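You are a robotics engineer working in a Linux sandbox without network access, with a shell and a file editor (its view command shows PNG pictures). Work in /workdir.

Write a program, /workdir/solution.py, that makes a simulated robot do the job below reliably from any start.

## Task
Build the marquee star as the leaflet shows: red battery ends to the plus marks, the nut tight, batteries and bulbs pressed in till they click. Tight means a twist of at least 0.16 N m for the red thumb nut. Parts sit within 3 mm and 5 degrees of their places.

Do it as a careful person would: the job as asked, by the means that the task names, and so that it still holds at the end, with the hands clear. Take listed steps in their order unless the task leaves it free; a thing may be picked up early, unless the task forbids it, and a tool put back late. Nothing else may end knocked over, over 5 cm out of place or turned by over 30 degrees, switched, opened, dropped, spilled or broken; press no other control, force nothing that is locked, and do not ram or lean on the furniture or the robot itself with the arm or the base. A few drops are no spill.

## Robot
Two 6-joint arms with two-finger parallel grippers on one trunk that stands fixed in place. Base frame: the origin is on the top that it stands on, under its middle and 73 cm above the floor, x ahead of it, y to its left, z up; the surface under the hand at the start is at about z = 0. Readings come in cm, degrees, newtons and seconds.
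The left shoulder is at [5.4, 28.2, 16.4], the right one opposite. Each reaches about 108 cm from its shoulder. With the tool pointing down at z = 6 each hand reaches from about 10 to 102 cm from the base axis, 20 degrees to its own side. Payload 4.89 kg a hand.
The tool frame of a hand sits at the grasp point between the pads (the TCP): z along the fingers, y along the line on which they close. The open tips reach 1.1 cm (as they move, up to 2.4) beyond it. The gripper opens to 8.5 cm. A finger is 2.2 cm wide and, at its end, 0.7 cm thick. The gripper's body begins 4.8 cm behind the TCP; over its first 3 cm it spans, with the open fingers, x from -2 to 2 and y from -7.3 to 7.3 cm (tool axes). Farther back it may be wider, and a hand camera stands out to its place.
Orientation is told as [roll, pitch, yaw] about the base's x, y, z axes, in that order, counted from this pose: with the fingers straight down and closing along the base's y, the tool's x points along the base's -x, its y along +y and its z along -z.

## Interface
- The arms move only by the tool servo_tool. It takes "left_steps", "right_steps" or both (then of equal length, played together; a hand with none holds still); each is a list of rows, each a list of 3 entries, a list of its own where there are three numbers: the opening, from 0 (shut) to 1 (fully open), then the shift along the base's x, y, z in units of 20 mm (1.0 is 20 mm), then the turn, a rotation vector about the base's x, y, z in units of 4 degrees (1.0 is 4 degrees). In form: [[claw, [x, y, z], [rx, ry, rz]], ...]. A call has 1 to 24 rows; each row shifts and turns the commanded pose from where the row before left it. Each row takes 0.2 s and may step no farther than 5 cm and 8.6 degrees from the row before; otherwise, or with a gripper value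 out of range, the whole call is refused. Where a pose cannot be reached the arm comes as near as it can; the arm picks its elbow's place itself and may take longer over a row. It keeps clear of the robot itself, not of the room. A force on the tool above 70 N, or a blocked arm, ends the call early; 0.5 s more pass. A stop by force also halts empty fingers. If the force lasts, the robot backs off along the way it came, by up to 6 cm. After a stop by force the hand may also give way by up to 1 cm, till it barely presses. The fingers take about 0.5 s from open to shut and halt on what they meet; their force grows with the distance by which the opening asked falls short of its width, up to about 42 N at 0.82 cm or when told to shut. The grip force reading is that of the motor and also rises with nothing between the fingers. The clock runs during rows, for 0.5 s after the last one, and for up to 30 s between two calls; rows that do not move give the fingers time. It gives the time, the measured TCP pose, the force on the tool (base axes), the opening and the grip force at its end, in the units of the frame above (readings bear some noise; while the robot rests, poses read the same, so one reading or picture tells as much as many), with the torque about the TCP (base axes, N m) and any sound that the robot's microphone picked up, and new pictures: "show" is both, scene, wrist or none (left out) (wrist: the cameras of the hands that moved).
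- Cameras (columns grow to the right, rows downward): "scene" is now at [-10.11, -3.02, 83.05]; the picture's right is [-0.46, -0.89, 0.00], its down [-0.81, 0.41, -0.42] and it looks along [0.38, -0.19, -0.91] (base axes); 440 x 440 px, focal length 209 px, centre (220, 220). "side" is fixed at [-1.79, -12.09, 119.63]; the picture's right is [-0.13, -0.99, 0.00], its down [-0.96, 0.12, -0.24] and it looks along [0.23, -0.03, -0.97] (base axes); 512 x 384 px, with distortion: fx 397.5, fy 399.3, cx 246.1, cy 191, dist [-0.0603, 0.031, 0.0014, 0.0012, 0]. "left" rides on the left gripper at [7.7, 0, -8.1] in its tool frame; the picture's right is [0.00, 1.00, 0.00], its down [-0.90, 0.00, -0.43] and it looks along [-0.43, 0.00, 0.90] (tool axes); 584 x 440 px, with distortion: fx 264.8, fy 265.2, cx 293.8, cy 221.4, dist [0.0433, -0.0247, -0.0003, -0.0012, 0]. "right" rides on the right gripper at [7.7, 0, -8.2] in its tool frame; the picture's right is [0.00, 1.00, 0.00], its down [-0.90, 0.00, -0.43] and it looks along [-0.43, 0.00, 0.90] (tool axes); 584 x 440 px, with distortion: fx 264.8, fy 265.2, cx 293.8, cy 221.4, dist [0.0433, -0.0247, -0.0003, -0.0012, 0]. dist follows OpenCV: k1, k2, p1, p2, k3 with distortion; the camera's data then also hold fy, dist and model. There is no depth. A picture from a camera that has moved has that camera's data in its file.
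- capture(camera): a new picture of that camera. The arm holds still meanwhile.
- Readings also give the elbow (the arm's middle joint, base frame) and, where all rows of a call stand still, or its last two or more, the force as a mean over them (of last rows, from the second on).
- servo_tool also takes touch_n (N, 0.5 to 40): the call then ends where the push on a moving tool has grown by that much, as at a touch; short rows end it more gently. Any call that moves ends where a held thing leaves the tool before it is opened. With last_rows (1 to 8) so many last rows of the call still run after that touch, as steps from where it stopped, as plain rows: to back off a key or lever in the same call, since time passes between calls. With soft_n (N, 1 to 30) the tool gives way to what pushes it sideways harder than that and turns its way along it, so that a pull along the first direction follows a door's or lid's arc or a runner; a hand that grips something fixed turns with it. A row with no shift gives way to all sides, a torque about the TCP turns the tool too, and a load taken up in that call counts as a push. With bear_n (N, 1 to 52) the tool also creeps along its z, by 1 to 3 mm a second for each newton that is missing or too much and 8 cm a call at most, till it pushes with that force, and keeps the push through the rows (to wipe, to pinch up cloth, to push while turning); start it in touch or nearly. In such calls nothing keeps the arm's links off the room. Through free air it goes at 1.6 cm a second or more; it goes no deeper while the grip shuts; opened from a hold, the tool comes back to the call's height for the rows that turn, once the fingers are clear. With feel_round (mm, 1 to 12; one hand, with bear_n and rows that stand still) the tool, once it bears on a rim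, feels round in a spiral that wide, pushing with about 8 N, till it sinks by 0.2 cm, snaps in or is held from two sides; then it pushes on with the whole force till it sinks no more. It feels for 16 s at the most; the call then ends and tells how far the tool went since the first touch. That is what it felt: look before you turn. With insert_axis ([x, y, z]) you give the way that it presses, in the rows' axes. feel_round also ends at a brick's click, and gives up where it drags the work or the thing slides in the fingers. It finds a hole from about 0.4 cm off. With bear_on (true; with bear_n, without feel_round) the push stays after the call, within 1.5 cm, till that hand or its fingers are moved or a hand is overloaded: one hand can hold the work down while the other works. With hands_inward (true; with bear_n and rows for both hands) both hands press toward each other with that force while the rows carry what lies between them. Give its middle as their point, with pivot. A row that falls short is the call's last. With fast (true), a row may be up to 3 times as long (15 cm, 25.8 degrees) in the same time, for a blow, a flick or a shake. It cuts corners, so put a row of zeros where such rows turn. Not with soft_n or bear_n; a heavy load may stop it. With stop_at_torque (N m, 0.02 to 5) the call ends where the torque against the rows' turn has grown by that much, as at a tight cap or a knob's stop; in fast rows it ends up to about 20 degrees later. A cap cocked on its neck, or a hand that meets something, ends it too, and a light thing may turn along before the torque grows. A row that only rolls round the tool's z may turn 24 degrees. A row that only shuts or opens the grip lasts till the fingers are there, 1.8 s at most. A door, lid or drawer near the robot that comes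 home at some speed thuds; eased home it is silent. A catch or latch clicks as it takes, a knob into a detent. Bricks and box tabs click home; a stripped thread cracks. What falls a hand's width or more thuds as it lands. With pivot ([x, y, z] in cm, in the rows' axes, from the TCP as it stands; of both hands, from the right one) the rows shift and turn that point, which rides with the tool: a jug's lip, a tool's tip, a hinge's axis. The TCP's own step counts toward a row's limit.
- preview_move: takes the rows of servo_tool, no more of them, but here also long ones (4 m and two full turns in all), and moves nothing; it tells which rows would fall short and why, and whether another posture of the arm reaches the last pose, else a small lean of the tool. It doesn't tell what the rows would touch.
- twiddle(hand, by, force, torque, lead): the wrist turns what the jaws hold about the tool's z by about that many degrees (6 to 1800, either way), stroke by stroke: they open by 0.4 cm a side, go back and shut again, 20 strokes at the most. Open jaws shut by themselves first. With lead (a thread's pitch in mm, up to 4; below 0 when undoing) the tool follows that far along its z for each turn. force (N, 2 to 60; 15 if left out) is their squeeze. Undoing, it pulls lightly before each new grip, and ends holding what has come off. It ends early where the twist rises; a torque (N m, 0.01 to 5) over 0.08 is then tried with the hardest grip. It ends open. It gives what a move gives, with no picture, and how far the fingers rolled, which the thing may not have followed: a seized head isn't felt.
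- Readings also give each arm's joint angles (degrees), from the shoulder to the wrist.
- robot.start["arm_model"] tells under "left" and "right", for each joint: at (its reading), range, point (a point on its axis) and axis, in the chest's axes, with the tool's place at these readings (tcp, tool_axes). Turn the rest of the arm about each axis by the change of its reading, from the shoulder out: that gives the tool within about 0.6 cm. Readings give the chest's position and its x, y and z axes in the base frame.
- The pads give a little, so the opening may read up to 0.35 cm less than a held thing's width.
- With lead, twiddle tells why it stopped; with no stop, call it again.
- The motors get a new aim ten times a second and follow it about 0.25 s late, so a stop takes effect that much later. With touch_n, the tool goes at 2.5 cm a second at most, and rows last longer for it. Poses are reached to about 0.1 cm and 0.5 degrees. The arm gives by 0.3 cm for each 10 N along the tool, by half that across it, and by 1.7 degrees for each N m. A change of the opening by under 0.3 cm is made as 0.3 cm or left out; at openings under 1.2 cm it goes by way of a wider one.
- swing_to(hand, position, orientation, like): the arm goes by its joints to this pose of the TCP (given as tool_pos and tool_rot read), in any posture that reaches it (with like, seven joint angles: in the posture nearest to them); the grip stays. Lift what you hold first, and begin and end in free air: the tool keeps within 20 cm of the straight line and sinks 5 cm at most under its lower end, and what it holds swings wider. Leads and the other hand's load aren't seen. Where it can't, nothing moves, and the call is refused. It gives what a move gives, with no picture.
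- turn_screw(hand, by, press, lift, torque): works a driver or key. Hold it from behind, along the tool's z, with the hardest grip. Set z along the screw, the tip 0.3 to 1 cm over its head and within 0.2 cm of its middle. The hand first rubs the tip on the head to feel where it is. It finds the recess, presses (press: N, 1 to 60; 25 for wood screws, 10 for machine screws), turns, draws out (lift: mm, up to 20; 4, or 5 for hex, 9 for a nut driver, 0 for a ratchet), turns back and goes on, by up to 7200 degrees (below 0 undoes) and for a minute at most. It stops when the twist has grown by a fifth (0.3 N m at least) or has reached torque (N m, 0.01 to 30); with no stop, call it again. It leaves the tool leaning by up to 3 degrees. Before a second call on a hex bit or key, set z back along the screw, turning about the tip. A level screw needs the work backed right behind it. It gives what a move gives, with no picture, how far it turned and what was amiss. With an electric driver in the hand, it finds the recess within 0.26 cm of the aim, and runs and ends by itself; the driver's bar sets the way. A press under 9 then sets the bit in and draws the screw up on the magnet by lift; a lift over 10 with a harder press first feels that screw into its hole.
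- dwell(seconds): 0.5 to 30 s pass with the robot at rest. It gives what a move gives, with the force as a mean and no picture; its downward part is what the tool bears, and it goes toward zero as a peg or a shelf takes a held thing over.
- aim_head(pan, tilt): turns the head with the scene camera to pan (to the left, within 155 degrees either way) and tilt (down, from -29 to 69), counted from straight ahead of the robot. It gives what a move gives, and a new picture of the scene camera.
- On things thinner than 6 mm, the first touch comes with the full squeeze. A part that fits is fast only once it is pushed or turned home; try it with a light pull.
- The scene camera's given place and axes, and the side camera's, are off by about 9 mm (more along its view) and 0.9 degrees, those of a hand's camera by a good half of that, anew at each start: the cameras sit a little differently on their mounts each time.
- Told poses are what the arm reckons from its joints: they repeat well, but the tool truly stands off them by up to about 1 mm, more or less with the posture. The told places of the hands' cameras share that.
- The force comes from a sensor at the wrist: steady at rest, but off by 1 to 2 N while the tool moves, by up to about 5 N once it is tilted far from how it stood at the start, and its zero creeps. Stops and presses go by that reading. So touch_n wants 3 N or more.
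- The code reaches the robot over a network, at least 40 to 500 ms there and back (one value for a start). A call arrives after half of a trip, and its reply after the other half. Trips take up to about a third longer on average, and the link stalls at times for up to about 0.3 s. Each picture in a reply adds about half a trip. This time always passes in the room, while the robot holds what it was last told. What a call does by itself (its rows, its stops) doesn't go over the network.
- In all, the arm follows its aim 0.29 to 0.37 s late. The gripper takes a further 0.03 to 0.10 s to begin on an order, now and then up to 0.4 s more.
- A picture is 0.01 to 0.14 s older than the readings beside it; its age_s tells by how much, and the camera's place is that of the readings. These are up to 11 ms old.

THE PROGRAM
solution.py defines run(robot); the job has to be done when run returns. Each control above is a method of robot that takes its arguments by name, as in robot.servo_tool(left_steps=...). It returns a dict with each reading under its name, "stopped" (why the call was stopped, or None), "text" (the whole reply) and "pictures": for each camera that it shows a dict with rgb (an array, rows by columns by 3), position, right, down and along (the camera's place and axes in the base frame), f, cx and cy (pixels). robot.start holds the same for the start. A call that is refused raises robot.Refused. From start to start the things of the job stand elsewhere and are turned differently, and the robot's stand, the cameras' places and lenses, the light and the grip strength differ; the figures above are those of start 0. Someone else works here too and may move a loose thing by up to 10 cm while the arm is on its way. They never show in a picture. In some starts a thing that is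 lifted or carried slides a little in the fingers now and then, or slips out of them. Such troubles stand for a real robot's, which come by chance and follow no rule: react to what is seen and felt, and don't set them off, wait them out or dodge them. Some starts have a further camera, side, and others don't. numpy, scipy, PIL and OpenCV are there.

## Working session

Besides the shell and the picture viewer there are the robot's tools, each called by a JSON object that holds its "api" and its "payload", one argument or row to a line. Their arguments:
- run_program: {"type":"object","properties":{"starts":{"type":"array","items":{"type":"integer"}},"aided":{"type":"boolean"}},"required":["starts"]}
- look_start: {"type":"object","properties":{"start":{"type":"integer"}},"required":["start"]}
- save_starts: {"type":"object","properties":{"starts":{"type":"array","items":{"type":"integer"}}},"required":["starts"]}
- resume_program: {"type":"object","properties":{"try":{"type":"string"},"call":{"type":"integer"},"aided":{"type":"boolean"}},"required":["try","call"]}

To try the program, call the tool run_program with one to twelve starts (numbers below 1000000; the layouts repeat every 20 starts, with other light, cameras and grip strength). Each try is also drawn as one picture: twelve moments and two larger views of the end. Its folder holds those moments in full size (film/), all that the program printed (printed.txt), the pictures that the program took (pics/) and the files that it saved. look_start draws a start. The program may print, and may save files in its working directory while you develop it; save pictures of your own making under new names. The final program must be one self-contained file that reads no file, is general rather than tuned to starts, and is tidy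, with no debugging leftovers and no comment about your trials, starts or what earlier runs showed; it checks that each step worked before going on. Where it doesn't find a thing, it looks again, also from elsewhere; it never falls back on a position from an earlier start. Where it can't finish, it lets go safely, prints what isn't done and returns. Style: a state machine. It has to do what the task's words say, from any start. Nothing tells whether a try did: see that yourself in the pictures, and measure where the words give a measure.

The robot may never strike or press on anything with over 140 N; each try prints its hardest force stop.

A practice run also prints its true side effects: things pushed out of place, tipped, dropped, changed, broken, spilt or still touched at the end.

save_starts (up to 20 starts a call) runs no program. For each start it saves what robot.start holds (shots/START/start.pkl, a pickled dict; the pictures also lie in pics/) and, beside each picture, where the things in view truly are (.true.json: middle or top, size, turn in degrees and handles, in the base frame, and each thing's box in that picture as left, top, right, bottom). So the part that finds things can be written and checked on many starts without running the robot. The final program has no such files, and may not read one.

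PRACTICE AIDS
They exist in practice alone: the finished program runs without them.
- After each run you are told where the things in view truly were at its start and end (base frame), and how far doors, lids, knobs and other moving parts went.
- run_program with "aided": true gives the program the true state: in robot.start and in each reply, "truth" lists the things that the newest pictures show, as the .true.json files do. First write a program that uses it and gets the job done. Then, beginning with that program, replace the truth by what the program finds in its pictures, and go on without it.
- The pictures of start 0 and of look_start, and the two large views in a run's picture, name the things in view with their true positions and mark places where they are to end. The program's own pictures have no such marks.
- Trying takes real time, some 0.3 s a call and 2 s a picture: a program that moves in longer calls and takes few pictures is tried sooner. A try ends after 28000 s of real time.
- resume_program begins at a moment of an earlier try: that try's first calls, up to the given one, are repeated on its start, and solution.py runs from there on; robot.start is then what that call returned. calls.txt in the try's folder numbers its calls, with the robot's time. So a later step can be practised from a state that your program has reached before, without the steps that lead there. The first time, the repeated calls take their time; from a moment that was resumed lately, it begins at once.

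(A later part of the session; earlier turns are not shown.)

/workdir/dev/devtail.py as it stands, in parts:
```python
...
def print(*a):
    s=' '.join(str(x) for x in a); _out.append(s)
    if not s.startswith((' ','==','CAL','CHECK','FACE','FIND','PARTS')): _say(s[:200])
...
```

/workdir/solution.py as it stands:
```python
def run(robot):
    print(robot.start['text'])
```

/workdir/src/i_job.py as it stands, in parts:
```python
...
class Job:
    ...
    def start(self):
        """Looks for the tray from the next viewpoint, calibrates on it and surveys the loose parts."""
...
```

```bash
cd /workdir; cp final_v3.py solution.py; cat runs/035_start328/printed.txt; cat src/h_steps.py
```

```text
The star is built.
# ---------------------------------------------------------------- the steps of the leaflet

class Step:
    """Puts one loose part at its goal. The kinds differ in how they go in and in how they are made fast."""
    side = "left"
    entry = STUD_TOP        # the height at which the part begins to go in
    rim_depth = np.inf      # down to this depth it may catch on a rim
    proud = 0.0             # how far over its goal it rests before it is made fast
    lift_range = 0.8        # how much higher it may be let go where the fingers need the room
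    spare = 0.5             # how far the fingers open to let go
    top = 0.0               # the height of its top over its middle
    straddle = 0.0          # the opening with which the fingertips are set on its top

    def __init__(self, name, kind, centre, axis):
        self.name, self.kind, self.centre, self.axis = name, kind, vec(*centre), vec(*axis)
        self.part = self.worker = self.arm = self.bench = None
        self.direct = self.arrived = self.fast = False

    def begin(self, worker):
        self.worker, self.arm, self.bench = worker, worker.arm, worker.bench

    @property
    def goal(self):
        star = self.bench.star
        return Part(self.kind, star.to_base(self.centre), rotation(star.yaw * UP) @ self.axis)

    def good_grasps(self, part):
        grasps = self.worker.rank(part, fitting_grasps(part), 0.25)
        return grasps if self.kind in BULBS + DISCS else [g for g in grasps if self.seats(part.in_hand(g.pose))]

    def locate(self):
        """Looks closely at a part of this kind: one that lies on the star, else the easiest. Tells if it is there."""
        parts = [(part, self.good_grasps(part)) for part in self.bench.loose if part.kind == self.kind]
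        if not parts:
            return False
        part, grasps = min(parts, key=lambda e: (self.bench.off_star(e[0].centre), not e[1], e[0].centre[1]))
        self.part, middle = part, part.balls[:, :3].mean(0)
        yaw = lean_and_yaw(grasps[0].pose.R)[1] if grasps and self.kind not in DISCS else 50 * self.arm.inward
        views = self.worker.look_closely(middle, yaw)
        self.bench.loose.remove(part)
        self.bench.update(views, lambda place: norm(place - middle) < 7.5, self.kind)
        near = [other for other in self.bench.loose if other.kind == self.kind and norm(other.centre - part.centre) < 4]
        self.part = min(near, key=lambda other: norm(other.centre - part.centre), default=part)
        return bool(near)

    def take(self):
        """Grips the part: so that it can go straight to its goal, or else so that it can be shifted."""
        self.arrived = self.fast = False
        worker, part = self.worker, self.part
        self.direct = worker.take(part, self.good_grasps(part))
        if not self.direct and not worker.take(part, worker.rank(part, shifting_grasps(part), -0.2)):
            raise OutOfReach(f"the fingers cannot get at the {self.kind}")

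    @property
    def on_peg(self):
        return self.kind == "keeper" and norm((self.bench.tray.from_base(self.part.centre) - KEEPER_PEG)[:2]) < 1.5

    def lift(self):
        self.arm.rise(5.5)
        self.worker.check_hold()

    def lay_aside(self):
        self.arrived = False
        self.worker.lay_aside()

    def seats(self, held):
        """Tool poses at which to let go of the held part, the best first."""
        ranked, lifts = [], self.proud + np.arange(0, self.lift_range + 0.01, 0.1)
        homeward = unit((self.arm.foot - self.goal.centre)[:2] + 40 * EX[:2])
        for pose in seat_poses(held, self.goal):
            if self.worker.awkwardness(pose) < 1:
                rooms = self.worker.room([shifted(pose, lift * UP) for lift in lifts], WIDTHS[self.kind] + self.spare)
                k = int(np.argmax(rooms > min(0.15, rooms.max() - 0.15)))
                merit = (min(rooms[k:k + 2].max(), 0.8) + 5 * min(rooms[k], 0.15) - 2 * lifts[k]
                         - 0.4 * pose.R[:2, 2] @ homeward - self.worker.awkwardness(pose))
                if rooms[k] > -0.25 and pose.R[2, 2] < -0.55:
                    ranked.append((merit, shifted(pose, lifts[k] * UP)))
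        return [pose for _, pose in sorted(ranked, key=lambda entry: -entry[0])]

    def depth(self, pose):
        """How far the held part has gone in when the tool is at this pose."""
        carried = self.worker.held.carried(pose).balls
        return self.entry - (carried[:, 2] - carried[:, 3]).min()

    def above(self, seat):
        return shifted(seat, (self.depth(seat) + 1.3) * UP)

    def bring(self):
        """Holds the part over its goal, as it sits in the fingers now; returns the tool pose at the goal."""
        worker, seat = self.worker, None
        for _ in range(4):
            seats = self.seats(worker.held)
            if not seats:
                break
            if seat:
                seats.sort(key=lambda pose: angle_between(pose.R, seat.R).max())
                if alike(seats[0], seat, 0.7, 6):
                    return seats[0]
            seat = worker.go_to_first([([self.above(pose), pose], pose) for pose in seats], picture=True)
            if seat is None:
                raise OutOfReach(f"the arm cannot bring the {self.kind} to its place")
            view = self.arm.view()
            worker.look_in_hand(view)
            self.bench.track([view])
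        raise Trouble(f"the {self.kind} cannot go in as it is held")

    def sink(self, seat):
        """Lowers the held part to the seat; where it catches on a rim, it feels round for the hole.

        A part that is well in its hole is never pulled back, since the star would come along.
        """
        for force, reach in ((4.0, 4), (9.0, 7), (9.0, 7), (9.0, 7)):
            if self.lower(seat, force):
                return
            if self.depth(self.arm.pose) < self.rim_depth:
                self.feel_round(reach)
        if self.depth(self.arm.pose) < 0.9:
            raise Trouble(f"the {self.kind} did not go down into its place")

    def lower(self, seat, force):
        """Goes straight down till the held part touches; returns whether it has come to the seat's height."""
        arm = self.arm
        touched = arm.feel(Pose(np.r_[arm.aim.p[:2], seat.p[2] - 0.05], arm.aim.R), force)
        self.worker.check_hold()
        return not touched or arm.pose.p[2] < seat.p[2] + 0.25

    def feel_round(self, reach):
        self.arm.follow([self.arm.aim], bear_n=8, feel_round=reach, insert_axis=[0, 0, -1])

    def fit(self):
        seat, clicks = self.bring(), self.arm.clicks
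        self.arrived = True
        self.arm.move(self.above(seat))
        self.sink(seat)
        self.fast = self.arm.clicks > clicks
        self.worker.let_go(self.spare, 5.5)

    def secure(self):
        """Makes the part fast. One that is only laid on needs nothing."""

    def reach_down(self, poses, opening):
        """Goes to just over the first of these poses that has room and is in reach, and returns it."""
        self.arm.opening = opening
        poses = [pose for pose in poses
                 if self.worker.awkwardness(pose) < 1 and self.worker.room([shifted(pose, 0.2 * UP)])[0] > 0.1]
        pose = self.worker.go_to_first([([shifted(pose, 2.5 * UP), pose], pose) for pose in poses])
        if pose is None:
            raise OutOfReach(f"the fingers cannot reach down to the {self.name}")
        return pose

    def touch_top(self):
        """Sets the fingertips on the part. Returns how far it stands over its goal, or None if it is not there."""
        place = self.goal.centre + (self.top + tip_reach(self.straddle)) * UP
        pose = self.reach_down([Pose(place, attitude(yaw)) for yaw in self.handy_yaws()], self.straddle)
        touched = self.arm.feel(shifted(pose, -0.75 * UP))
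        return self.proud_by() if touched and self.proud_by() > -0.45 else None

    def proud_by(self):
        """How far the fingertips are over the top of a part that is home."""
        return self.arm.pose.p[2] - tip_reach(self.straddle) - self.top - self.goal.centre[2]

    def handy_yaws(self):
        return lean_and_yaw(self.arm.aim.R)[1] + vec(0, -30, 30, -60, 60, -90, 90, -135, 135, 180)

    def seen_near_goal(self, aside, height, angle):
        """Looks at the goal. Returns the views if the part lies there within these limits, else None."""
        goal = self.goal
        views = self.worker.look_closely(goal.centre, lean_and_yaw(self.arm.aim.R)[1])
        self.bench.track(views)
        part = fit_part(goal, views, 0.4, 0.08, lambda *pose: 0)
        offset, turn = part.centre - goal.centre, wrap(bearing(part.axis) - bearing(goal.axis))
        near = norm(offset[:2]) < aside and abs(offset[2]) < height and abs(turn) < angle
        return views if near and part.score > 0.5 * LEAST_SCORE[self.kind] else None

    def in_place(self):
        return self.fast

    def near_goal(self):
        """Whether the part sits so near its goal that it only needs to be made fast."""
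        return self.arrived

    def check(self):
        if not self.in_place():
            raise Trouble(f"the {self.kind} is not in its place")
        self.bench.fitted.append(self.goal)


class PressedStep(Step):
    """A part that the shut fingers press in, harder by stages. It is in place when it has clicked at its height."""
    forces, rub = (), 0.0
    failures = 0

    def secure(self):
        arm, clicks = self.arm, self.arm.clicks
        if self.touch_top() is None:
            self.arrived = False
            raise Trouble(f"the fingers found no {self.kind} in its place")
        if not self.fast or self.proud_by() > 0.2:
            for force in self.forces:
                if self.rub and force == self.forces[2]:
                    sway = [shifted(arm.aim, k * self.rub * self.goal.axis) for k in (0, 0, 0, 1, -1, 0)]
                    arm.follow(arm.path(sway, 0.1), bear_n=6)
                arm.follow([arm.aim] * 4, bear_n=force)
                if arm.stopped or (arm.clicks > clicks and self.proud_by() < 0.2):
                    break
            self.fast = self.proud_by() < 0.2 and (arm.clicks > clicks or force == self.forces[-1])
            self.failures += not self.fast
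        arm.rise(4.0)


class BatteryStep(PressedStep):
    proud, lift_range, spare, top = 0.5, 1.0, 0.45, 0.68
    forces, rub = (12, 19, 25, 31, 38), 0.25

    def sink(self, seat):
        self.arm.feel(seat, 3.0)
        self.worker.check_hold()
        if self.arm.pose.p[2] > seat.p[2] + 0.9:
            raise Trouble("the battery met something over its clips")

    def handy_yaws(self):
        return self.bench.star.yaw + vec(0, 180, 30, -30)

    def near_goal(self):
        return self.arrived and self.failures != 2 and self.seen_near_goal(0.6, 1.5, 15)


class BulbStep(PressedStep):
    entry, rim_depth, proud, spare, top = FACE_TOP, 0.45, 0.15, 0.8, 1.1
    forces = (13, 22, 28, 34, 40, 46, 52)


class KeeperStep(Step):
    """The keeper turns freely on the stud; where it has turned, the fingers square it up."""

    def askew(self):
        """The angle by which the keeper is turned, or None if it does not lie at its goal."""
        def off_level(_, centres, axes):
            return 5 * np.abs(axes[:, 2]) + 0.5 * np.abs(centres[:, 2] - self.goal.centre[2])

        views = self.seen_near_goal(0.5, 0.7, 25)
        if not views:
            return None
        part = fit_part(self.goal, views, 0.25, 0.1, off_level, scoring={"keeper": laid_keeper_score})
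        return abs(wrap(bearing(part.axis) - bearing(self.goal.axis), 180))

    def square_up(self):
        poses = [grasp_at(self.goal.centre, attitude(self.bench.star.yaw + turn), WIDTHS["keeper"], 0, 0.4, 0).pose
                 for turn in (0, 180)]
        if not self.arm.feel(self.reach_down(poses, WIDTHS["keeper"] + 1.4)):
            self.arm.grip(0.0)
        self.worker.let_go(self.spare, 5.5)

    def secure(self):
        angle = self.askew()
        for _ in range(2):
            if angle is not None and angle > 2.0:
                self.square_up()
                angle = self.askew()
        self.arrived = angle is not None
        self.fast = self.arrived and angle < 3.5


class DiscStep(Step):
    """A disc on the stud. The fingertips, astride the stud, feel whether it is all the way down."""
    top, straddle = 0.4, 1.3

    def in_place(self):
        height = self.touch_top()
        self.arm.rise(4.0)
        self.arrived = height is not None
        return self.arrived and height < 0.3


class RosetteStep(DiscStep):
    def near_goal(self):
        return self.arrived and self.in_place()


class NutStep(DiscStep):
    proud, lift_range, top = 0.6, 0.2, 0.55
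    TORQUE, PITCH = 0.3, 1.0

    def fit(self):
        seat = self.bring()
        self.arrived = True
        self.arm.move(self.above(seat))
        self.sink(shifted(seat, -0.1 * UP))
        self.turn_home()

    def turn_home(self):
        """Twiddles the nut down till its twist has risen to the torque wanted."""
        arm = self.arm
        self.worker.held, self.worker.held_width = None, 0.0
        for _ in range(3):
            arm.send("twiddle", hand=arm.side, by=1320, force=20, torque=self.TORQUE, lead=self.PITCH)
            arm.lose_aim()
            arm.opening = arm.width
            if arm.stopped:
                break
        self.fast = arm.stopped and "rose to the torque" in arm.reply["stopped"]
        arm.rise(5.0)
        if not self.fast:
            raise Trouble("the nut did not come tight")

    def secure(self):
        if not self.fast:
            grasps = self.worker.rank(self.goal, fitting_grasps(self.goal), -3)
            pose = self.reach_down([shifted(grasp.pose, 0.2 * UP) for grasp in grasps], WIDTHS["nut"] + 1.2)
            if self.arm.feel(pose):
                raise Trouble("the fingers met something above the nut")
            self.turn_home()

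    def near_goal(self):
        if self.arrived:
            self.in_place()
        return self.arrived

    def in_place(self):
        self.fast = super().in_place() and self.fast
        return self.fast


class FaceStep(Step):
    """The star face is carried level by its boss. Its pose is that of the middle of its plate's top."""
    side, spare = "right", 0.8
    RINGS = SOCKETS * (EX + EY)
    PLACES = [(-2, -32), (-2, -48), (-2, -14), (10, -38), (-14, -38), (0, 0)]    # to look at, in the tray's frame

    def __init__(self):
        super().__init__("star face", "face", (0, 0, FACE_TOP), UP)
        self.face = self.in_hand = None

    def measure(self, views, guess, searches=(0.9, 0.4), firmness=0.3):
        """The face's pose near the guess from the coloured rings round its holes, or None."""
        def pose(q):
            return Pose(guess.p + q[:3], rotation(q[3:]) @ guess.R)

        def misfit(q):
            places = pose(q).p + self.RINGS @ pose(q).R.T
            return np.concatenate([view.project(places[k]) - pixel for view, k, pixel in rings] + [firmness * q])

        q = np.zeros(6)
        for search in searches:
            places = pose(q).p + self.RINGS @ pose(q).R.T
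            rings = [(view, k, find_ring(view, view.ink, place, search))
                     for view in views for k, place in enumerate(places)]
            rings = [ring for ring in rings if ring[2] is not None]
            if len(rings) < 4 * len(views) or not rings:
                return None
            q = least_squares(misfit, q, loss="cauchy", f_scale=1.0).x
        return pose(q)

    def locate(self):
        outline = np.vstack([circle(centre, 0.72, 16) for centre in self.RINGS])
        places = [self.bench.tray.to_base(vec(x, y, 0)) for x, y in self.PLACES]
        for place in ([self.face.p] if self.face else []) + places:
            for view, height in product(self.worker.look(place * (EX + EY), 32, 0), (1.2, 2.8, 4.4)):
                frame, _ = find_star(view, np.maximum(view.red, view.gold), height, outline)
                guess = Pose(frame.origin + height * UP, rotation(frame.yaw * UP))
                rough = self.measure([view], guess, (1.2, 0.9), 0.1)
                self.face = rough and self.measure(self.worker.look(rough.p, 24, 0, (4.5, -4.5)), rough, firmness=0.1)
                if self.face:
                    return True
        return False

    def grasps(self):
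        """Tool poses round the boss: upright ones first, then leaning ones for a face that lies near the arm's foot."""
        normal = self.face.R[:, 2]
        yaws = sorted((bearing(self.face.R[:, 0]) + 72 * k for k in range(5)), key=lambda yaw: abs(wrap(yaw - 10)))
        for pitch, yaw in product((0, 13, -13, 26, -26, 39), yaws[:3]):
            yield grasp_at(self.face.p + 0.7 * normal, rotation(swing(UP, normal)) @ attitude(yaw, pitch),
                           WIDTHS["face"], -0.55 * np.sign(pitch), 0.5 - abs(pitch) / 125, 0).pose

    def take(self):
        arm, face = self.arm, self.face
        self.direct, self.arrived, arm.opening = True, False, 4.4
        pose = self.worker.go_to_first([([shifted(pose, 5 * UP), pose], pose) for pose in self.grasps()])
        if pose is None:
            raise OutOfReach("the star face is out of reach")
        if arm.feel(pose) and arm.pose.p[2] > pose.p[2] + 0.3:
            raise Trouble("the fingers met something above the star face")
        arm.grip(0.0)
        if abs(arm.width + 0.1 - WIDTHS["face"]) > 0.35:
            raise Trouble("the fingers did not close on the boss of the star face")
        self.worker.held_width = WIDTHS["face"]
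        self.in_hand = Pose((face.p - pose.p) @ pose.R, pose.R.T @ face.R)

    def lift(self):
        self.arm.rise(self.above(self.seat()).p[2] - self.arm.aim.p[2])
        self.worker.check_hold()

    def lay_aside(self):
        """Lays the face back on the board beside the tray."""
        self.arrived = False
        seat, place = self.seat(), self.bench.tray.to_base(vec(-1, -29, BOARD_TOP + 0.3))
        self.arm.rise(max(self.above(seat).p[2] - self.arm.aim.p[2], 0.5))
        self.carry(shifted(self.above(seat), (place - self.goal.centre) * (EX + EY)))
        self.arm.feel(shifted(seat, place - self.goal.centre), 3.0)
        self.worker.let_go(self.spare, 5.5)
        self.face = Pose(place, self.face.R)

    def seat(self):
        face_yaw = bearing(self.arm.aim.R @ self.in_hand.R[:, 0])
        R = rotation((face_yaw + wrap(self.bench.star.yaw - face_yaw, 72)) * UP) @ self.in_hand.R.T
        return Pose(self.goal.centre - R @ self.in_hand.p, R)

    def depth(self, pose):
        return self.entry - (pose.p + pose.R @ self.in_hand.p)[2] + FACE_TOP - SOCKET_TOP

    def carry(self, goal):
        """Carries the face level, in a bow round the arm's own foot."""
        here = self.arm.aim
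        middle = vec(max(34.0, (here.p[0] + goal.p[0]) / 2), (here.p[1] + goal.p[1]) / 2, max(here.p[2], goal.p[2]))
        self.arm.move(Pose(middle, here.R), at_height(goal, middle[2]), goal, step=2.0, picture=True)

    def look_in_hand(self):
        """Measures anew how the face sits in the fingers; returns whether it was seen."""
        self.worker.check_hold()
        view = self.arm.view()
        tool = view.tool
        face = self.measure([view], Pose(tool.p + tool.R @ self.in_hand.p, tool.R @ self.in_hand.R), (1.2, 0.9, 0.4))
        if face:
            self.in_hand = Pose((face.p - tool.p) @ tool.R, tool.R.T @ face.R)
        return face is not None

    def bring(self):
        seat = self.seat()
        self.carry(self.above(seat))
        for _ in range(4):
            if not self.look_in_hand():
                break
            before, seat = seat, self.seat()
            if alike(before, seat, 0.3, 2):
                return seat
            self.arm.move(self.above(seat), picture=True)
        raise Trouble("the star face does not sit well in the fingers")

    def feel_round(self, reach):
        """The round boss may turn in the fingers as it goes onto the stud, and the face then rests on the tray's wall.

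        So it is set square first. On the stud it feels round only a little, since it takes the tray along.
        """
        arm = self.arm
        if self.depth(arm.pose) > 0.9:
            arm.move(shifted(arm.aim, 0.25 * UP), picture=True)
            self.look_in_hand()
            seat, reach = self.seat(), 4
            arm.move(Pose(np.r_[seat.p[:2], arm.aim.p[2]], seat.R))
            if self.lower(seat, 4.0):
                return
        super().feel_round(reach)

    def in_place(self):
        star = self.bench.star
        views = self.worker.look(self.goal.centre, 22, 0, (4.5, -4.5))
        face = self.measure(views, Pose(self.goal.centre, rotation(star.yaw * UP)), firmness=0.1)
        if face is None:
            return False
        self.face, offset = face, face.p - self.goal.centre
        return norm(offset[:2]) < 0.7 and abs(offset[2]) < 0.2 and angle_between(face.R[:, 2], UP) < 1.0

    def near_goal(self):
        return self.arrived and self.in_place()

    def check(self):
        if not self.in_place():
            raise Trouble("the star face does not lie in the tray")
        self.bench.star = Frame(np.r_[self.face.p[:2], self.bench.tray.origin[2]], bearing(self.face.R[:, 0]))
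        self.bench.face_on = True


def leaflet():
    """The steps in the leaflet's order, with their goals in the star's frame. The plus marks lie toward -y."""
    steps = [BatteryStep("first battery", "battery", (-2.03, 0.1, 2.1), -EY),
             BatteryStep("second battery", "battery", (2.03, 0.1, 2.1), -EY),
             KeeperStep("keeper", "keeper", (0, 0, 3.03), EX),
             FaceStep(),
             RosetteStep("rosette", "rosette", (0, 0, 5.55), UP),
             NutStep("thumb nut", "nut", (0, 0, 6.65), UP)]
    for kind, sockets in zip(BULBS, (SOCKETS[:5], SOCKETS[5:])):
        steps += [BulbStep(f"{kind} {n + 1}", kind, (*sockets[k, :2], FACE_TOP + 1.5), UP)
                  for n, k in enumerate((3, 4, 2, 0, 1))]
    return steps
```

```bash
cd /workdir; python - <<'E'
import re
L=[l.split() for l in open('runs/035_start328/calls.txt')]
out=[];t0=0
for l in L:
    t=float(l[1]); n=l[3]
    if n!='preview_move': out.append(f"{l[0]}:{n[:2]}{t-t0:.1f}")
    t0=t
print(' '.join(out))
print(L[:2])
E
ls runs/035_start328 runs/035_start328/film; ls runs/035_start328/pics | wc -l
```

```text
1:se4.3 2:se3.1 4:se3.3 12:se5.6 13:se1.1 15:se2.3 17:se4.2 19:se3.9 31:se3.3 33:se2.5 35:se2.5 37:se2.4 39:se2.5 41:se2.5 43:se2.6 45:se3.7 46:se1.6 48:se2.1 49:se1.1 50:se3.3 51:se1.2 52:se2.1 54:se4.9 55:se1.4 56:se5.6 57:se1.7 58:se1.1 59:se2.2 61:se4.3 62:se2.9 63:se1.6 64:se1.9 66:se3.7 67:se1.6 69:se2.7 70:se1.2 71:se3.3 72:se1.1 73:se2.1 75:se5.5 76:se1.5 77:se5.6 78:se1.5 79:se1.2 80:se1.9 82:se5.5 83:se1.8 84:se1.6 86:se2.3 87:se1.2 88:se3.3 89:se1.2 90:se2.1 92:se5.5 93:se1.6 94:se1.3 95:se5.6 96:se1.2 97:se1.2 98:se2.1 100:se4.4 101:se2.7 102:se1.6 103:se1.9 105:se4.1 106:se1.6 108:se2.4 109:se1.1 110:se3.3 111:se1.2 112:se4.1 114:se3.9 115:se4.4 116:se1.5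 117:se2.6 118:se2.1 120:se3.3 121:se4.7 122:se2.2 124:se5.0 125:se1.3 126:se5.3 127:se4.8 128:se0.9 129:se1.1 130:se2.2 132:se2.1 133:se1.6 135:se5.0 136:se4.5 137:se4.1 139:se2.9 141:se3.7 143:se4.5 145:se3.5 147:se4.5 149:se3.0 151:se2.2 152:se1.5 154:se3.3 155:se4.8 156:se1.1 157:se2.5 158:se5.0 159:se1.3 160:se4.8 161:se1.2 162:se1.3 163:se1.6 164:se17.5 165:se0.9 166:se1.6 167:se2.1 169:se3.6 170:se1.6 172:se3.0 173:se4.5 174:se4.2 176:se4.5 178:se4.6 179:se1.6 181:se2.3 182:se1.1 183:se3.4 184:se1.7 185:se2.1 187:se5.5 188:se1.4 189:se3.8 190:se1.2 191:se2.1 193:se2.6 194:se3.4 195:se1.9 197:se3.8 198:se1.6 200:se2.5 201:se1.2 202:se3.3 203:se1.1 204:se2.1 206:se4.7 207:se1.4 208:se2.7 209:tw61.0 210:tw59.2 211:tw33.9 212:se2.2 214:se2.1 215:se3.2 216:se2.0 218:se3.2 220:se2.5 222:se2.5 224:se2.3 226:se2.5 228:se2.5 230:se2.5 232:se4.0 238:se2.7 248:se2.7 250:se3.5 252:se4.1 253:se1.6 255:se5.6 256:se1.7 257:se1.1 258:se3.3 259:se1.2 260:se2.1 262:se5.6 263:se3.7 264:se5.5 265:se1.1 266:se1.2 267:se1.9 269:se5.6 270:se5.5 271:se1.6 273:se2.8 274:se1.1 275:se3.3 276:se1.1 277:se2.2 279:se4.9 280:se1.5 281:se3.9 282:se1.1 283:se2.1 285:se2.7 286:se3.1 287:se1.5 288:se1.6 289:se1.5 290:se1.5 291:se2.0 293:se4.3 294:se1.6 296:se3.0 297:se1.1 298:se3.3 299:se1.2 300:se2.1 302:se5.5 303:se1.5 304:se1.6 305:se3.5 306:se1.1 307:se2.2 309:se2.7 310:se3.1 311:se1.5 312:se1.6 313:se1.5 314:se1.9 316:se4.9 317:se1.6 319:se2.9 320:se1.1 321:se3.3 322:se1.2 323:se2.1 325:se5.5 326:se1.3 327:se1.6 328:se3.7 329:se1.1 330:se2.2 332:se2.8 333:se3.2 334:se1.5 335:se1.6 336:se1.5 337:se1.9 339:se3.1 340:se1.7 342:se4.3 343:se1.1 344:se3.3 345:se1.2 346:se2.1 348:se4.6 349:se5.5 350:se1.6 351:se1.1 352:se1.9 354:se2.9 355:se1.6 357:se3.0 358:se1.1 359:se3.3 360:se1.2 361:se2.1 363:se5.6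 364:se1.5 365:se1.5 366:se2.1 367:se3.2 368:se0.9 369:se1.6 370:se2.1 372:se2.5 373:se2.9 374:se1.6 375:se1.5 376:se1.9 378:se3.3 379:se1.6 381:se3.5 382:se1.2 383:se3.3 384:se1.2 385:se2.2 387:se5.6 388:se5.5 389:se1.4 390:se1.2 391:se1.9 393:se5.5 394:se1.7 395:se1.6 397:se2.9 398:se1.1 399:se3.4 400:se1.1 401:se2.1 403:se5.5 404:se1.1 405:se1.5 406:se3.6 407:se1.1 408:se2.1 410:se2.5 411:se2.9 412:se1.5 413:se1.5 414:se1.6 415:se1.9 417:se5.6 418:se1.9 419:se1.6 421:se3.0 422:se1.1 423:se3.4 424:se1.1 425:se2.1 427:se5.6 428:se3.3 429:se1.5 430:se3.5 431:se1.1 432:se2.2 434:se2.5 435:se3.2 436:se1.5 437:se1.5 438:se1.9 440:se4.2 441:se1.5 443:se2.9 444:se1.1 445:se3.3 446:se1.2 447:se2.1 449:se5.5 450:se1.7 451:se1.5 452:se3.5 453:se1.1 454:se2.2 456:se2.6 457:se2.8 458:se1.6 459:se1.5 460:se1.6 461:se1.9 463:se3.8 465:se2.5 467:se2.6 469:se2.3 471:se2.5 473:se2.5 475:se2.6 477:se3.9 483:se2.8 493:se2.7 495:se3.5 501:se2.9 502:se1.6 504:se3.9 505:se1.2 506:se3.3 507:se1.1 508:se2.2 510:se5.5 511:se3.2 512:se5.5 513:se1.3 514:se1.1 515:se2.0 517:se5.6 518:se1.9 519:se1.6 521:se3.0 522:se1.1 523:se3.3 524:se1.2 525:se2.1 527:se5.5 528:se1.4 529:se1.4 530:se3.8 531:se1.5 532:se2.1 534:se2.5 535:se3.2 536:se1.6 537:se1.5 538:se1.5 539:se1.6 540:se1.9 542:se3.7 543:se1.6 545:se2.9 546:se1.1 547:se3.4 548:se1.1 549:se2.1 551:se4.1 552:se5.5 553:se1.2 554:se1.1 555:se1.9 557:se2.3 558:se1.6 560:se2.9 561:se1.1 562:se3.3 563:se1.2 564:se2.1 566:se5.5 567:se1.6 568:se1.4 569:se2.8 570:se1.9 571:se1.1 572:se2.2 574:se2.8 575:se3.0 576:se1.6 577:se1.5 578:se1.5 579:se1.6 580:se1.9 582:se3.9 583:se1.6 585:se3.5 586:se1.1 587:se3.3 588:se1.2 589:se2.1 591:se3.5 592:se5.5 593:se1.7 594:se1.1 595:se1.9 597:se5.5 598:se1.6 599:se1.6 601:se2.9 602:se1.2 603:se3.3 604:se1.2 605:se2.1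 607:se5.5 608:se1.5 609:se3.9 610:se1.1 611:se2.1 613:se2.5 614:se3.0 615:se1.5 616:se1.6 617:se1.9 619:se4.6 620:se4.7
[['1', '4.3', 's', 'servo_tool'], ['2', '7.4', 's', 'servo_tool']]
runs/035_start328:
calls.txt
film
film.png
pics
printed.txt
solution.py

runs/035_start328/film:
00_0s.png
01_44s.png
02_95s.png
03_140s.png
04_197s.png
05_283s.png
06_400s.png
07_638s.png
08_890s.png
09_1041s.png
10_1228s.png
11_1417s.png
224
```

```bash
cd /workdir; cat > solution.py <<'E'
def run(robot):
    print('\n'.join(l for l in robot.start['text'].split('\n') if not l.startswith(('chest','head','left_elbow','right_elbow'))))
E
```

```text
(no output)
```

{"api": "resume_program", "payload": {
  "try": "035_start328",
  "call": 164
}}

```text
start 328: the program ran to its end; ended at 358 s after 0 calls; force stops 1, the hardest at 70 N; side effects: mq face is still touched; picture: runs/037_start328/film.png
truly, at the start (base frame, cm): battery keeper middle [20.2, 5.5, 1.9], turned -90.0 degrees; star face middle [24.9, -64.4, 1.8], turned 95.0 degrees; glitter rosette middle [45.9, 8.2, 1.4], turned 87.0 degrees; teal battery middle [28.4, 3.2, 1.6], turned 154.0 degrees; teal battery middle [14.9, 2.9, 1.6], turned -92.0 degrees; red thumb nut middle [38.2, 1.5, 1.6], turned 20.0 degrees; red bulb middle [37.6, -7.0, 1.8], turned 37.0 degrees; red bulb middle [22.5, 14.2, 0.9], turned 85.0 degrees; red bulb middle [47.5, -6.8, 1.8], turned 63.0 degrees; red bulb middle [14.1, -1.4, 1.3], turned 120.0 degrees; red bulb middle [41.2, -10.1, 1.8], turned -62.0 degrees; gold bulb middle [36.7, 10.8, 1.3], turned 136.0 degrees; gold bulb middle [44.4, -2.7, 1.8], turned 26.0 degrees; gold bulb middle [44.1, 2.8, 1.8], turned -28.0 degrees; gold bulb middle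 [29.7, 13.9, 0.9], turned 58.0 degrees; gold bulb middle [13.1, -15.3, 0.9], turned -159.0 degrees
truly, at the end (base frame, cm): battery keeper middle [28.2, -31.9, 3.0], turned -89.0 degrees; star face middle [27.0, -32.7, 4.2], turned 127.0 degrees; glitter rosette middle [45.9, 8.2, 1.4], turned 87.0 degrees; teal battery middle [30.2, -31.9, 2.1], turned -90.0 degrees; teal battery middle [26.0, -32.0, 2.1], turned -89.0 degrees; red thumb nut middle [38.2, 1.5, 1.6], turned 20.0 degrees; red bulb middle [37.6, -7.0, 1.8], turned 37.0 degrees; red bulb middle [22.5, 14.2, 0.9], turned 85.0 degrees; red bulb middle [47.5, -6.8, 1.8], turned 63.0 degrees; red bulb middle [14.1, -1.5, 1.3], turned 132.0 degrees; red bulb middle [41.2, -10.1, 1.8], turned -62.0 degrees; gold bulb middle [36.5, 11.0, 1.3], turned 140.0 degrees; gold bulb middle [44.4, -2.7, 1.8], turned 26.0 degrees; gold bulb middle [44.1, 2.8, 1.8], turned -28.0 degrees; gold bulb middle [29.7, 13.9, 0.9], turned 58.0 degrees; gold bulb middle [13.1, -15.3, 0.9], turned -159.0 degrees
t: 357.9
left_tool_pos: [37.92, 24.01, 84.99]
left_tool_rot: [-0.3, -69.9, 0.5]
left_wrist_force: [1.1, 0.9, 0.5]
left_mean force: [1.55, 0.42, 0.0]
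left_moment: [-0.06, 0.13, -0.18]
left_grip_width: 8.5
left_gripper_force: 0.0
left_joint angles: [21.7, -21.8, 0.0, 66.0, 112.7, 110.5, 8.0]
right_tool_pos: [28.06, -31.96, 6.08]
right_tool_rot: [0.0, 2.8, 67.4]
right_wrist_force: [10.7, 6.2, 5.1]
right_mean force: [0.26, 0.69, 7.35]
right_moment: [0.12, 0.06, -0.14]
right_grip_width: 2.66
right_gripper_force: 36.6
right_joint angles: [-5.9, -28.4, 0.0, 155.1, 125.9, 92.7, -73.3]
right joints allow a turn about the tool's z of: [240.0, -100.0]
the right tool went since the first touch: [-0.12, -0.22, -0.17]
stops so far: 1, the hardest at 70 N
```

{"api": "resume_program", "payload": {
  "try": "035_start328",
  "call": 160
}}

```text
start 328: the program ran to its end; ended at 336 s after 0 calls; force stops 1, the hardest at 70 N; side effects: mq face is still touched; picture: runs/038_start328/film.png
truly, at the start (base frame, cm): battery keeper middle [20.2, 5.5, 1.9], turned -90.0 degrees; star face middle [24.9, -64.4, 1.8], turned 95.0 degrees; glitter rosette middle [45.9, 8.2, 1.4], turned 87.0 degrees; teal battery middle [28.4, 3.2, 1.6], turned 154.0 degrees; teal battery middle [14.9, 2.9, 1.6], turned -92.0 degrees; red thumb nut middle [38.2, 1.5, 1.6], turned 20.0 degrees; red bulb middle [37.6, -7.0, 1.8], turned 37.0 degrees; red bulb middle [22.5, 14.2, 0.9], turned 85.0 degrees; red bulb middle [47.5, -6.8, 1.8], turned 63.0 degrees; red bulb middle [14.1, -1.4, 1.3], turned 120.0 degrees; red bulb middle [41.2, -10.1, 1.8], turned -62.0 degrees; gold bulb middle [36.7, 10.8, 1.3], turned 136.0 degrees; gold bulb middle [44.4, -2.7, 1.8], turned 26.0 degrees; gold bulb middle [44.1, 2.8, 1.8], turned -28.0 degrees; gold bulb middle [29.7, 13.9, 0.9], turned 58.0 degrees; gold bulb middle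 [13.1, -15.3, 0.9], turned -159.0 degrees
truly, at the end (base frame, cm): battery keeper middle [28.2, -31.8, 3.0], turned -90.0 degrees; star face middle [27.2, -32.5, 4.7], turned 126.0 degrees; glitter rosette middle [45.9, 8.2, 1.4], turned 87.0 degrees; teal battery middle [30.3, -31.8, 2.1], turned -91.0 degrees; teal battery middle [26.1, -31.8, 2.1], turned -90.0 degrees; red thumb nut middle [38.2, 1.5, 1.6], turned 20.0 degrees; red bulb middle [37.6, -7.0, 1.8], turned 37.0 degrees; red bulb middle [22.5, 14.2, 0.9], turned 85.0 degrees; red bulb middle [47.5, -6.8, 1.8], turned 63.0 degrees; red bulb middle [14.1, -1.5, 1.3], turned 132.0 degrees; red bulb middle [41.2, -10.1, 1.8], turned -62.0 degrees; gold bulb middle [36.5, 11.0, 1.3], turned 140.0 degrees; gold bulb middle [44.4, -2.7, 1.8], turned 26.0 degrees; gold bulb middle [44.1, 2.8, 1.8], turned -28.0 degrees; gold bulb middle [29.7, 13.9, 0.9], turned 58.0 degrees; gold bulb middle [13.1, -15.3, 0.9], turned -159.0 degrees
t: 336.3
left_tool_pos: [37.92, 24.0, 84.98]
left_tool_rot: [-0.3, -69.9, 0.5]
left_wrist_force: [1.3, 0.5, -0.5]
left_moment: [-0.03, 0.02, -0.12]
left_grip_width: 8.5
left_gripper_force: 0.1
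left_joint angles: [21.7, -21.8, 0.0, 66.0, 112.7, 110.5, 8.0]
right_tool_pos: [28.21, -31.79, 6.83]
right_tool_rot: [-0.2, -0.3, 71.8]
right_wrist_force: [0.0, -0.4, -0.1]
right_moment: [-0.06, 0.05, -0.04]
right_grip_width: 2.77
right_gripper_force: 36.4
right_joint angles: [-8.9, -32.1, 0.0, 155.2, 123.3, 89.8, -80.7]
right joints allow a turn about the tool's z of: [250.0, -90.0]
stops so far: 1, the hardest at 70 N
stopped in row 21 (right hand): the force on the tool changed by as much as was asked; the commanded pose now lies on the row's line, as far along as the tool got
```

{"api": "resume_program", "payload": {
  "try": "035_start328",
  "call": 116
}}

```text
start 328: the program ran to its end; ended at 230 s after 0 calls; force stops 1, the hardest at 70 N; side effects: marquee board is still touched; mq keeper is still touched; picture: runs/039_start328/film.png
truly, at the start (base frame, cm): battery keeper middle [20.2, 5.5, 1.9], turned -90.0 degrees; star face middle [24.9, -64.4, 1.8], turned 95.0 degrees; glitter rosette middle [45.9, 8.2, 1.4], turned 87.0 degrees; teal battery middle [28.4, 3.2, 1.6], turned 154.0 degrees; teal battery middle [14.9, 2.9, 1.6], turned -92.0 degrees; red thumb nut middle [38.2, 1.5, 1.6], turned 20.0 degrees; red bulb middle [37.6, -7.0, 1.8], turned 37.0 degrees; red bulb middle [22.5, 14.2, 0.9], turned 85.0 degrees; red bulb middle [47.5, -6.8, 1.8], turned 63.0 degrees; red bulb middle [14.1, -1.4, 1.3], turned 120.0 degrees; red bulb middle [41.2, -10.1, 1.8], turned -62.0 degrees; gold bulb middle [36.7, 10.8, 1.3], turned 136.0 degrees; gold bulb middle [44.4, -2.7, 1.8], turned 26.0 degrees; gold bulb middle [44.1, 2.8, 1.8], turned -28.0 degrees; gold bulb middle [29.7, 13.9, 0.9], turned 58.0 degrees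; gold bulb middle [13.1, -15.3, 0.9], turned -159.0 degrees
truly, at the end (base frame, cm): battery keeper middle [20.2, 5.5, 1.9], turned -90.0 degrees; star face middle [24.9, -64.4, 1.8], turned 95.0 degrees; glitter rosette middle [45.9, 8.2, 1.4], turned 87.0 degrees; teal battery middle [30.3, -31.9, 2.1], turned -91.0 degrees; teal battery middle [26.1, -31.9, 2.1], turned -90.0 degrees; red thumb nut middle [38.2, 1.5, 1.6], turned 20.0 degrees; red bulb middle [37.6, -7.0, 1.8], turned 37.0 degrees; red bulb middle [22.5, 14.2, 0.9], turned 85.0 degrees; red bulb middle [47.5, -6.8, 1.8], turned 63.0 degrees; red bulb middle [14.1, -1.5, 1.3], turned 132.0 degrees; red bulb middle [41.2, -10.1, 1.8], turned -62.0 degrees; gold bulb middle [36.7, 10.9, 1.3], turned 137.0 degrees; gold bulb middle [44.4, -2.7, 1.8], turned 26.0 degrees; gold bulb middle [44.1, 2.8, 1.8], turned -28.0 degrees; gold bulb middle [29.7, 13.9, 0.9], turned 58.0 degrees; gold bulb middle [13.1, -15.3, 0.9], turned -159.0 degrees
t: 229.6
left_tool_pos: [20.28, 5.52, 3.85]
left_tool_rot: [0.0, 0.2, -0.2]
left_wrist_force: [0.2, -0.1, 0.1]
left_mean force: [-0.11, -0.23, 1.05]
left_moment: [-0.09, -0.04, -0.02]
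left_grip_width: 1.8
left_gripper_force: 36.7
left_joint angles: [48.6, 3.5, 0.0, 138.2, 141.5, 89.9, 48.3]
right_tool_pos: [20.24, -18.89, 3.3]
right_tool_rot: [-0.1, 0.0, -0.1]
right_wrist_force: [-8.1, -5.4, 34.3]
right_mean force: [-6.66, -4.64, 28.02]
right_still pressing with: 35
right_moment: [-0.2, 0.15, -0.04]
right_grip_width: 0.0
right_gripper_force: 12.6
right_joint angles: [28.8, -16.3, 0.0, 155.6, 139.2, 90.0, 28.9]
right joints allow a turn about the tool's z of: [140.0, -200.0]
stops so far: 1, the hardest at 70 N
```

```bash
cd /workdir; cat solution.py | head -5; md5sum final_v3.py
```

```text
def run(robot):
    print('\n'.join(l for l in robot.start['text'].split('\n') if not l.startswith(('chest','head','left_elbow','right_elbow'))))
f9e87c9e8356b5409883b41bb787fadc  final_v3.py
```

{"api": "resume_program", "payload": {
  "try": "035_start328",
  "call": 79
}}

```text
start 328: the program ran to its end; ended at 150 s after 0 calls; force stops 0; side effects: none; picture: runs/040_start328/film.png
truly, at the start (base frame, cm): battery keeper middle [20.2, 5.5, 1.9], turned -90.0 degrees; star face middle [24.9, -64.4, 1.8], turned 95.0 degrees; glitter rosette middle [45.9, 8.2, 1.4], turned 87.0 degrees; teal battery middle [28.4, 3.2, 1.6], turned 154.0 degrees; teal battery middle [14.9, 2.9, 1.6], turned -92.0 degrees; red thumb nut middle [38.2, 1.5, 1.6], turned 20.0 degrees; red bulb middle [37.6, -7.0, 1.8], turned 37.0 degrees; red bulb middle [22.5, 14.2, 0.9], turned 85.0 degrees; red bulb middle [47.5, -6.8, 1.8], turned 63.0 degrees; red bulb middle [14.1, -1.4, 1.3], turned 120.0 degrees; red bulb middle [41.2, -10.1, 1.8], turned -62.0 degrees; gold bulb middle [36.7, 10.8, 1.3], turned 136.0 degrees; gold bulb middle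 [44.4, -2.7, 1.8], turned 26.0 degrees; gold bulb middle [44.1, 2.8, 1.8], turned -28.0 degrees; gold bulb middle [29.7, 13.9, 0.9], turned 58.0 degrees; gold bulb middle [13.1, -15.3, 0.9], turned -159.0 degrees
truly, at the end (base frame, cm): battery keeper middle [20.2, 5.5, 1.9], turned -90.0 degrees; star face middle [24.9, -64.4, 1.8], turned 95.0 degrees; glitter rosette middle [45.9, 8.2, 1.4], turned 87.0 degrees; teal battery middle [40.2, 19.9, 0.7], turned -40.0 degrees; teal battery middle [26.1, -32.0, 2.1], turned -90.0 degrees; red thumb nut middle [38.2, 1.5, 1.6], turned 20.0 degrees; red bulb middle [37.6, -7.0, 1.8], turned 37.0 degrees; red bulb middle [22.5, 14.2, 0.9], turned 85.0 degrees; red bulb middle [47.5, -6.8, 1.8], turned 63.0 degrees; red bulb middle [14.1, -1.5, 1.3], turned 132.0 degrees; red bulb middle [41.2, -10.1, 1.8], turned -62.0 degrees; gold bulb middle [36.7, 10.8, 1.3], turned 136.0 degrees; gold bulb middle [44.4, -2.7, 1.8], turned 26.0 degrees; gold bulb middle [44.1, 2.8, 1.8], turned -28.0 degrees; gold bulb middle [29.7, 13.9, 0.9], turned 58.0 degrees; gold bulb middle [13.1, -15.3, 0.9], turned -159.0 degrees
t: 149.7
left_tool_pos: [39.29, 20.63, 2.72]
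left_tool_rot: [-0.2, -0.7, 140.0]
left_wrist_force: [-0.6, 0.5, 0.4]
left_mean force: [-0.61, 0.21, 0.64]
left_moment: [-0.07, -0.1, 0.0]
left_grip_width: 2.16
left_gripper_force: 0.0
left_joint angles: [13.2, 5.9, 0.0, 138.0, 143.4, 90.4, 153.2]
right_tool_pos: [37.99, -24.09, 85.01]
right_tool_rot: [0.1, -70.0, -0.1]
right_wrist_force: [-2.3, 1.6, -3.3]
right_mean force: [-2.13, 1.49, -3.22]
right_moment: [-0.04, -0.55, -0.14]
right_grip_width: 8.53
right_gripper_force: 0.0
right_joint angles: [21.1, -21.9, 0.0, 66.1, 112.8, 109.8, 7.6]
left joints allow a turn about the tool's z of: [320.0, -20.0]
```

{"api": "resume_program", "payload": {
  "try": "035_start328",
  "call": 102
}}

```text
start 328: the program ran to its end; ended at 196 s after 0 calls; force stops 0; side effects: mq nut is still touched; picture: runs/041_start328/film.png
truly, at the start (base frame, cm): battery keeper middle [20.2, 5.5, 1.9], turned -90.0 degrees; star face middle [24.9, -64.4, 1.8], turned 95.0 degrees; glitter rosette middle [45.9, 8.2, 1.4], turned 87.0 degrees; teal battery middle [28.4, 3.2, 1.6], turned 154.0 degrees; teal battery middle [14.9, 2.9, 1.6], turned -92.0 degrees; red thumb nut middle [38.2, 1.5, 1.6], turned 20.0 degrees; red bulb middle [37.6, -7.0, 1.8], turned 37.0 degrees; red bulb middle [22.5, 14.2, 0.9], turned 85.0 degrees; red bulb middle [47.5, -6.8, 1.8], turned 63.0 degrees; red bulb middle [14.1, -1.4, 1.3], turned 120.0 degrees; red bulb middle [41.2, -10.1, 1.8], turned -62.0 degrees; gold bulb middle [36.7, 10.8, 1.3], turned 136.0 degrees; gold bulb middle [44.4, -2.7, 1.8], turned 26.0 degrees; gold bulb middle [44.1, 2.8, 1.8], turned -28.0 degrees; gold bulb middle [29.7, 13.9, 0.9], turned 58.0 degrees; gold bulb middle [13.1, -15.3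, 0.9], turned -159.0 degrees
truly, at the end (base frame, cm): battery keeper middle [20.2, 5.5, 1.9], turned -90.0 degrees; star face middle [24.9, -64.4, 1.8], turned 95.0 degrees; glitter rosette middle [45.9, 8.2, 1.4], turned 87.0 degrees; teal battery middle [42.5, 5.5, 1.6], turned 147.0 degrees; teal battery middle [26.1, -32.0, 2.1], turned -90.0 degrees; red thumb nut middle [38.2, 1.4, 1.6], turned 21.0 degrees; red bulb middle [37.6, -7.0, 1.8], turned 37.0 degrees; red bulb middle [22.5, 14.2, 0.9], turned 85.0 degrees; red bulb middle [47.5, -6.8, 1.8], turned 62.0 degrees; red bulb middle [14.1, -1.5, 1.3], turned 132.0 degrees; red bulb middle [41.2, -10.1, 1.8], turned -62.0 degrees; gold bulb middle [28.6, 20.9, 0.9], turned 82.0 degrees; gold bulb middle [44.8, -3.2, 1.8], turned 7.0 degrees; gold bulb middle [48.8, -5.6, 1.8], turned 60.0 degrees; gold bulb middle [27.7, 17.9, 0.9], turned -114.0 degrees; gold bulb middle [13.1, -15.3, 0.9], turned -159.0 degrees
t: 196.4
left_tool_pos: [37.97, 3.61, 4.45]
left_tool_rot: [-6.1, 0.9, 32.2]
left_wrist_force: [-3.0, 6.6, 12.0]
left_mean force: [-2.9, 6.07, 10.83]
left_moment: [0.0, 0.11, -0.03]
left_grip_width: 0.0
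left_gripper_force: 29.5
left_joint angles: [32.9, 14.1, 0.0, 125.9, 145.1, 86.6, 65.3]
right_tool_pos: [37.98, -24.1, 85.01]
right_tool_rot: [0.1, -70.0, -0.1]
right_wrist_force: [-2.2, 1.4, -3.4]
right_mean force: [-2.16, 1.53, -3.47]
right_moment: [-0.04, -0.56, -0.12]
right_grip_width: 8.53
right_gripper_force: 0.0
right_joint angles: [21.1, -21.9, 0.0, 66.1, 112.8, 109.8, 7.6]
left joints allow a turn about the tool's z of: [240.0, -110.0]
```

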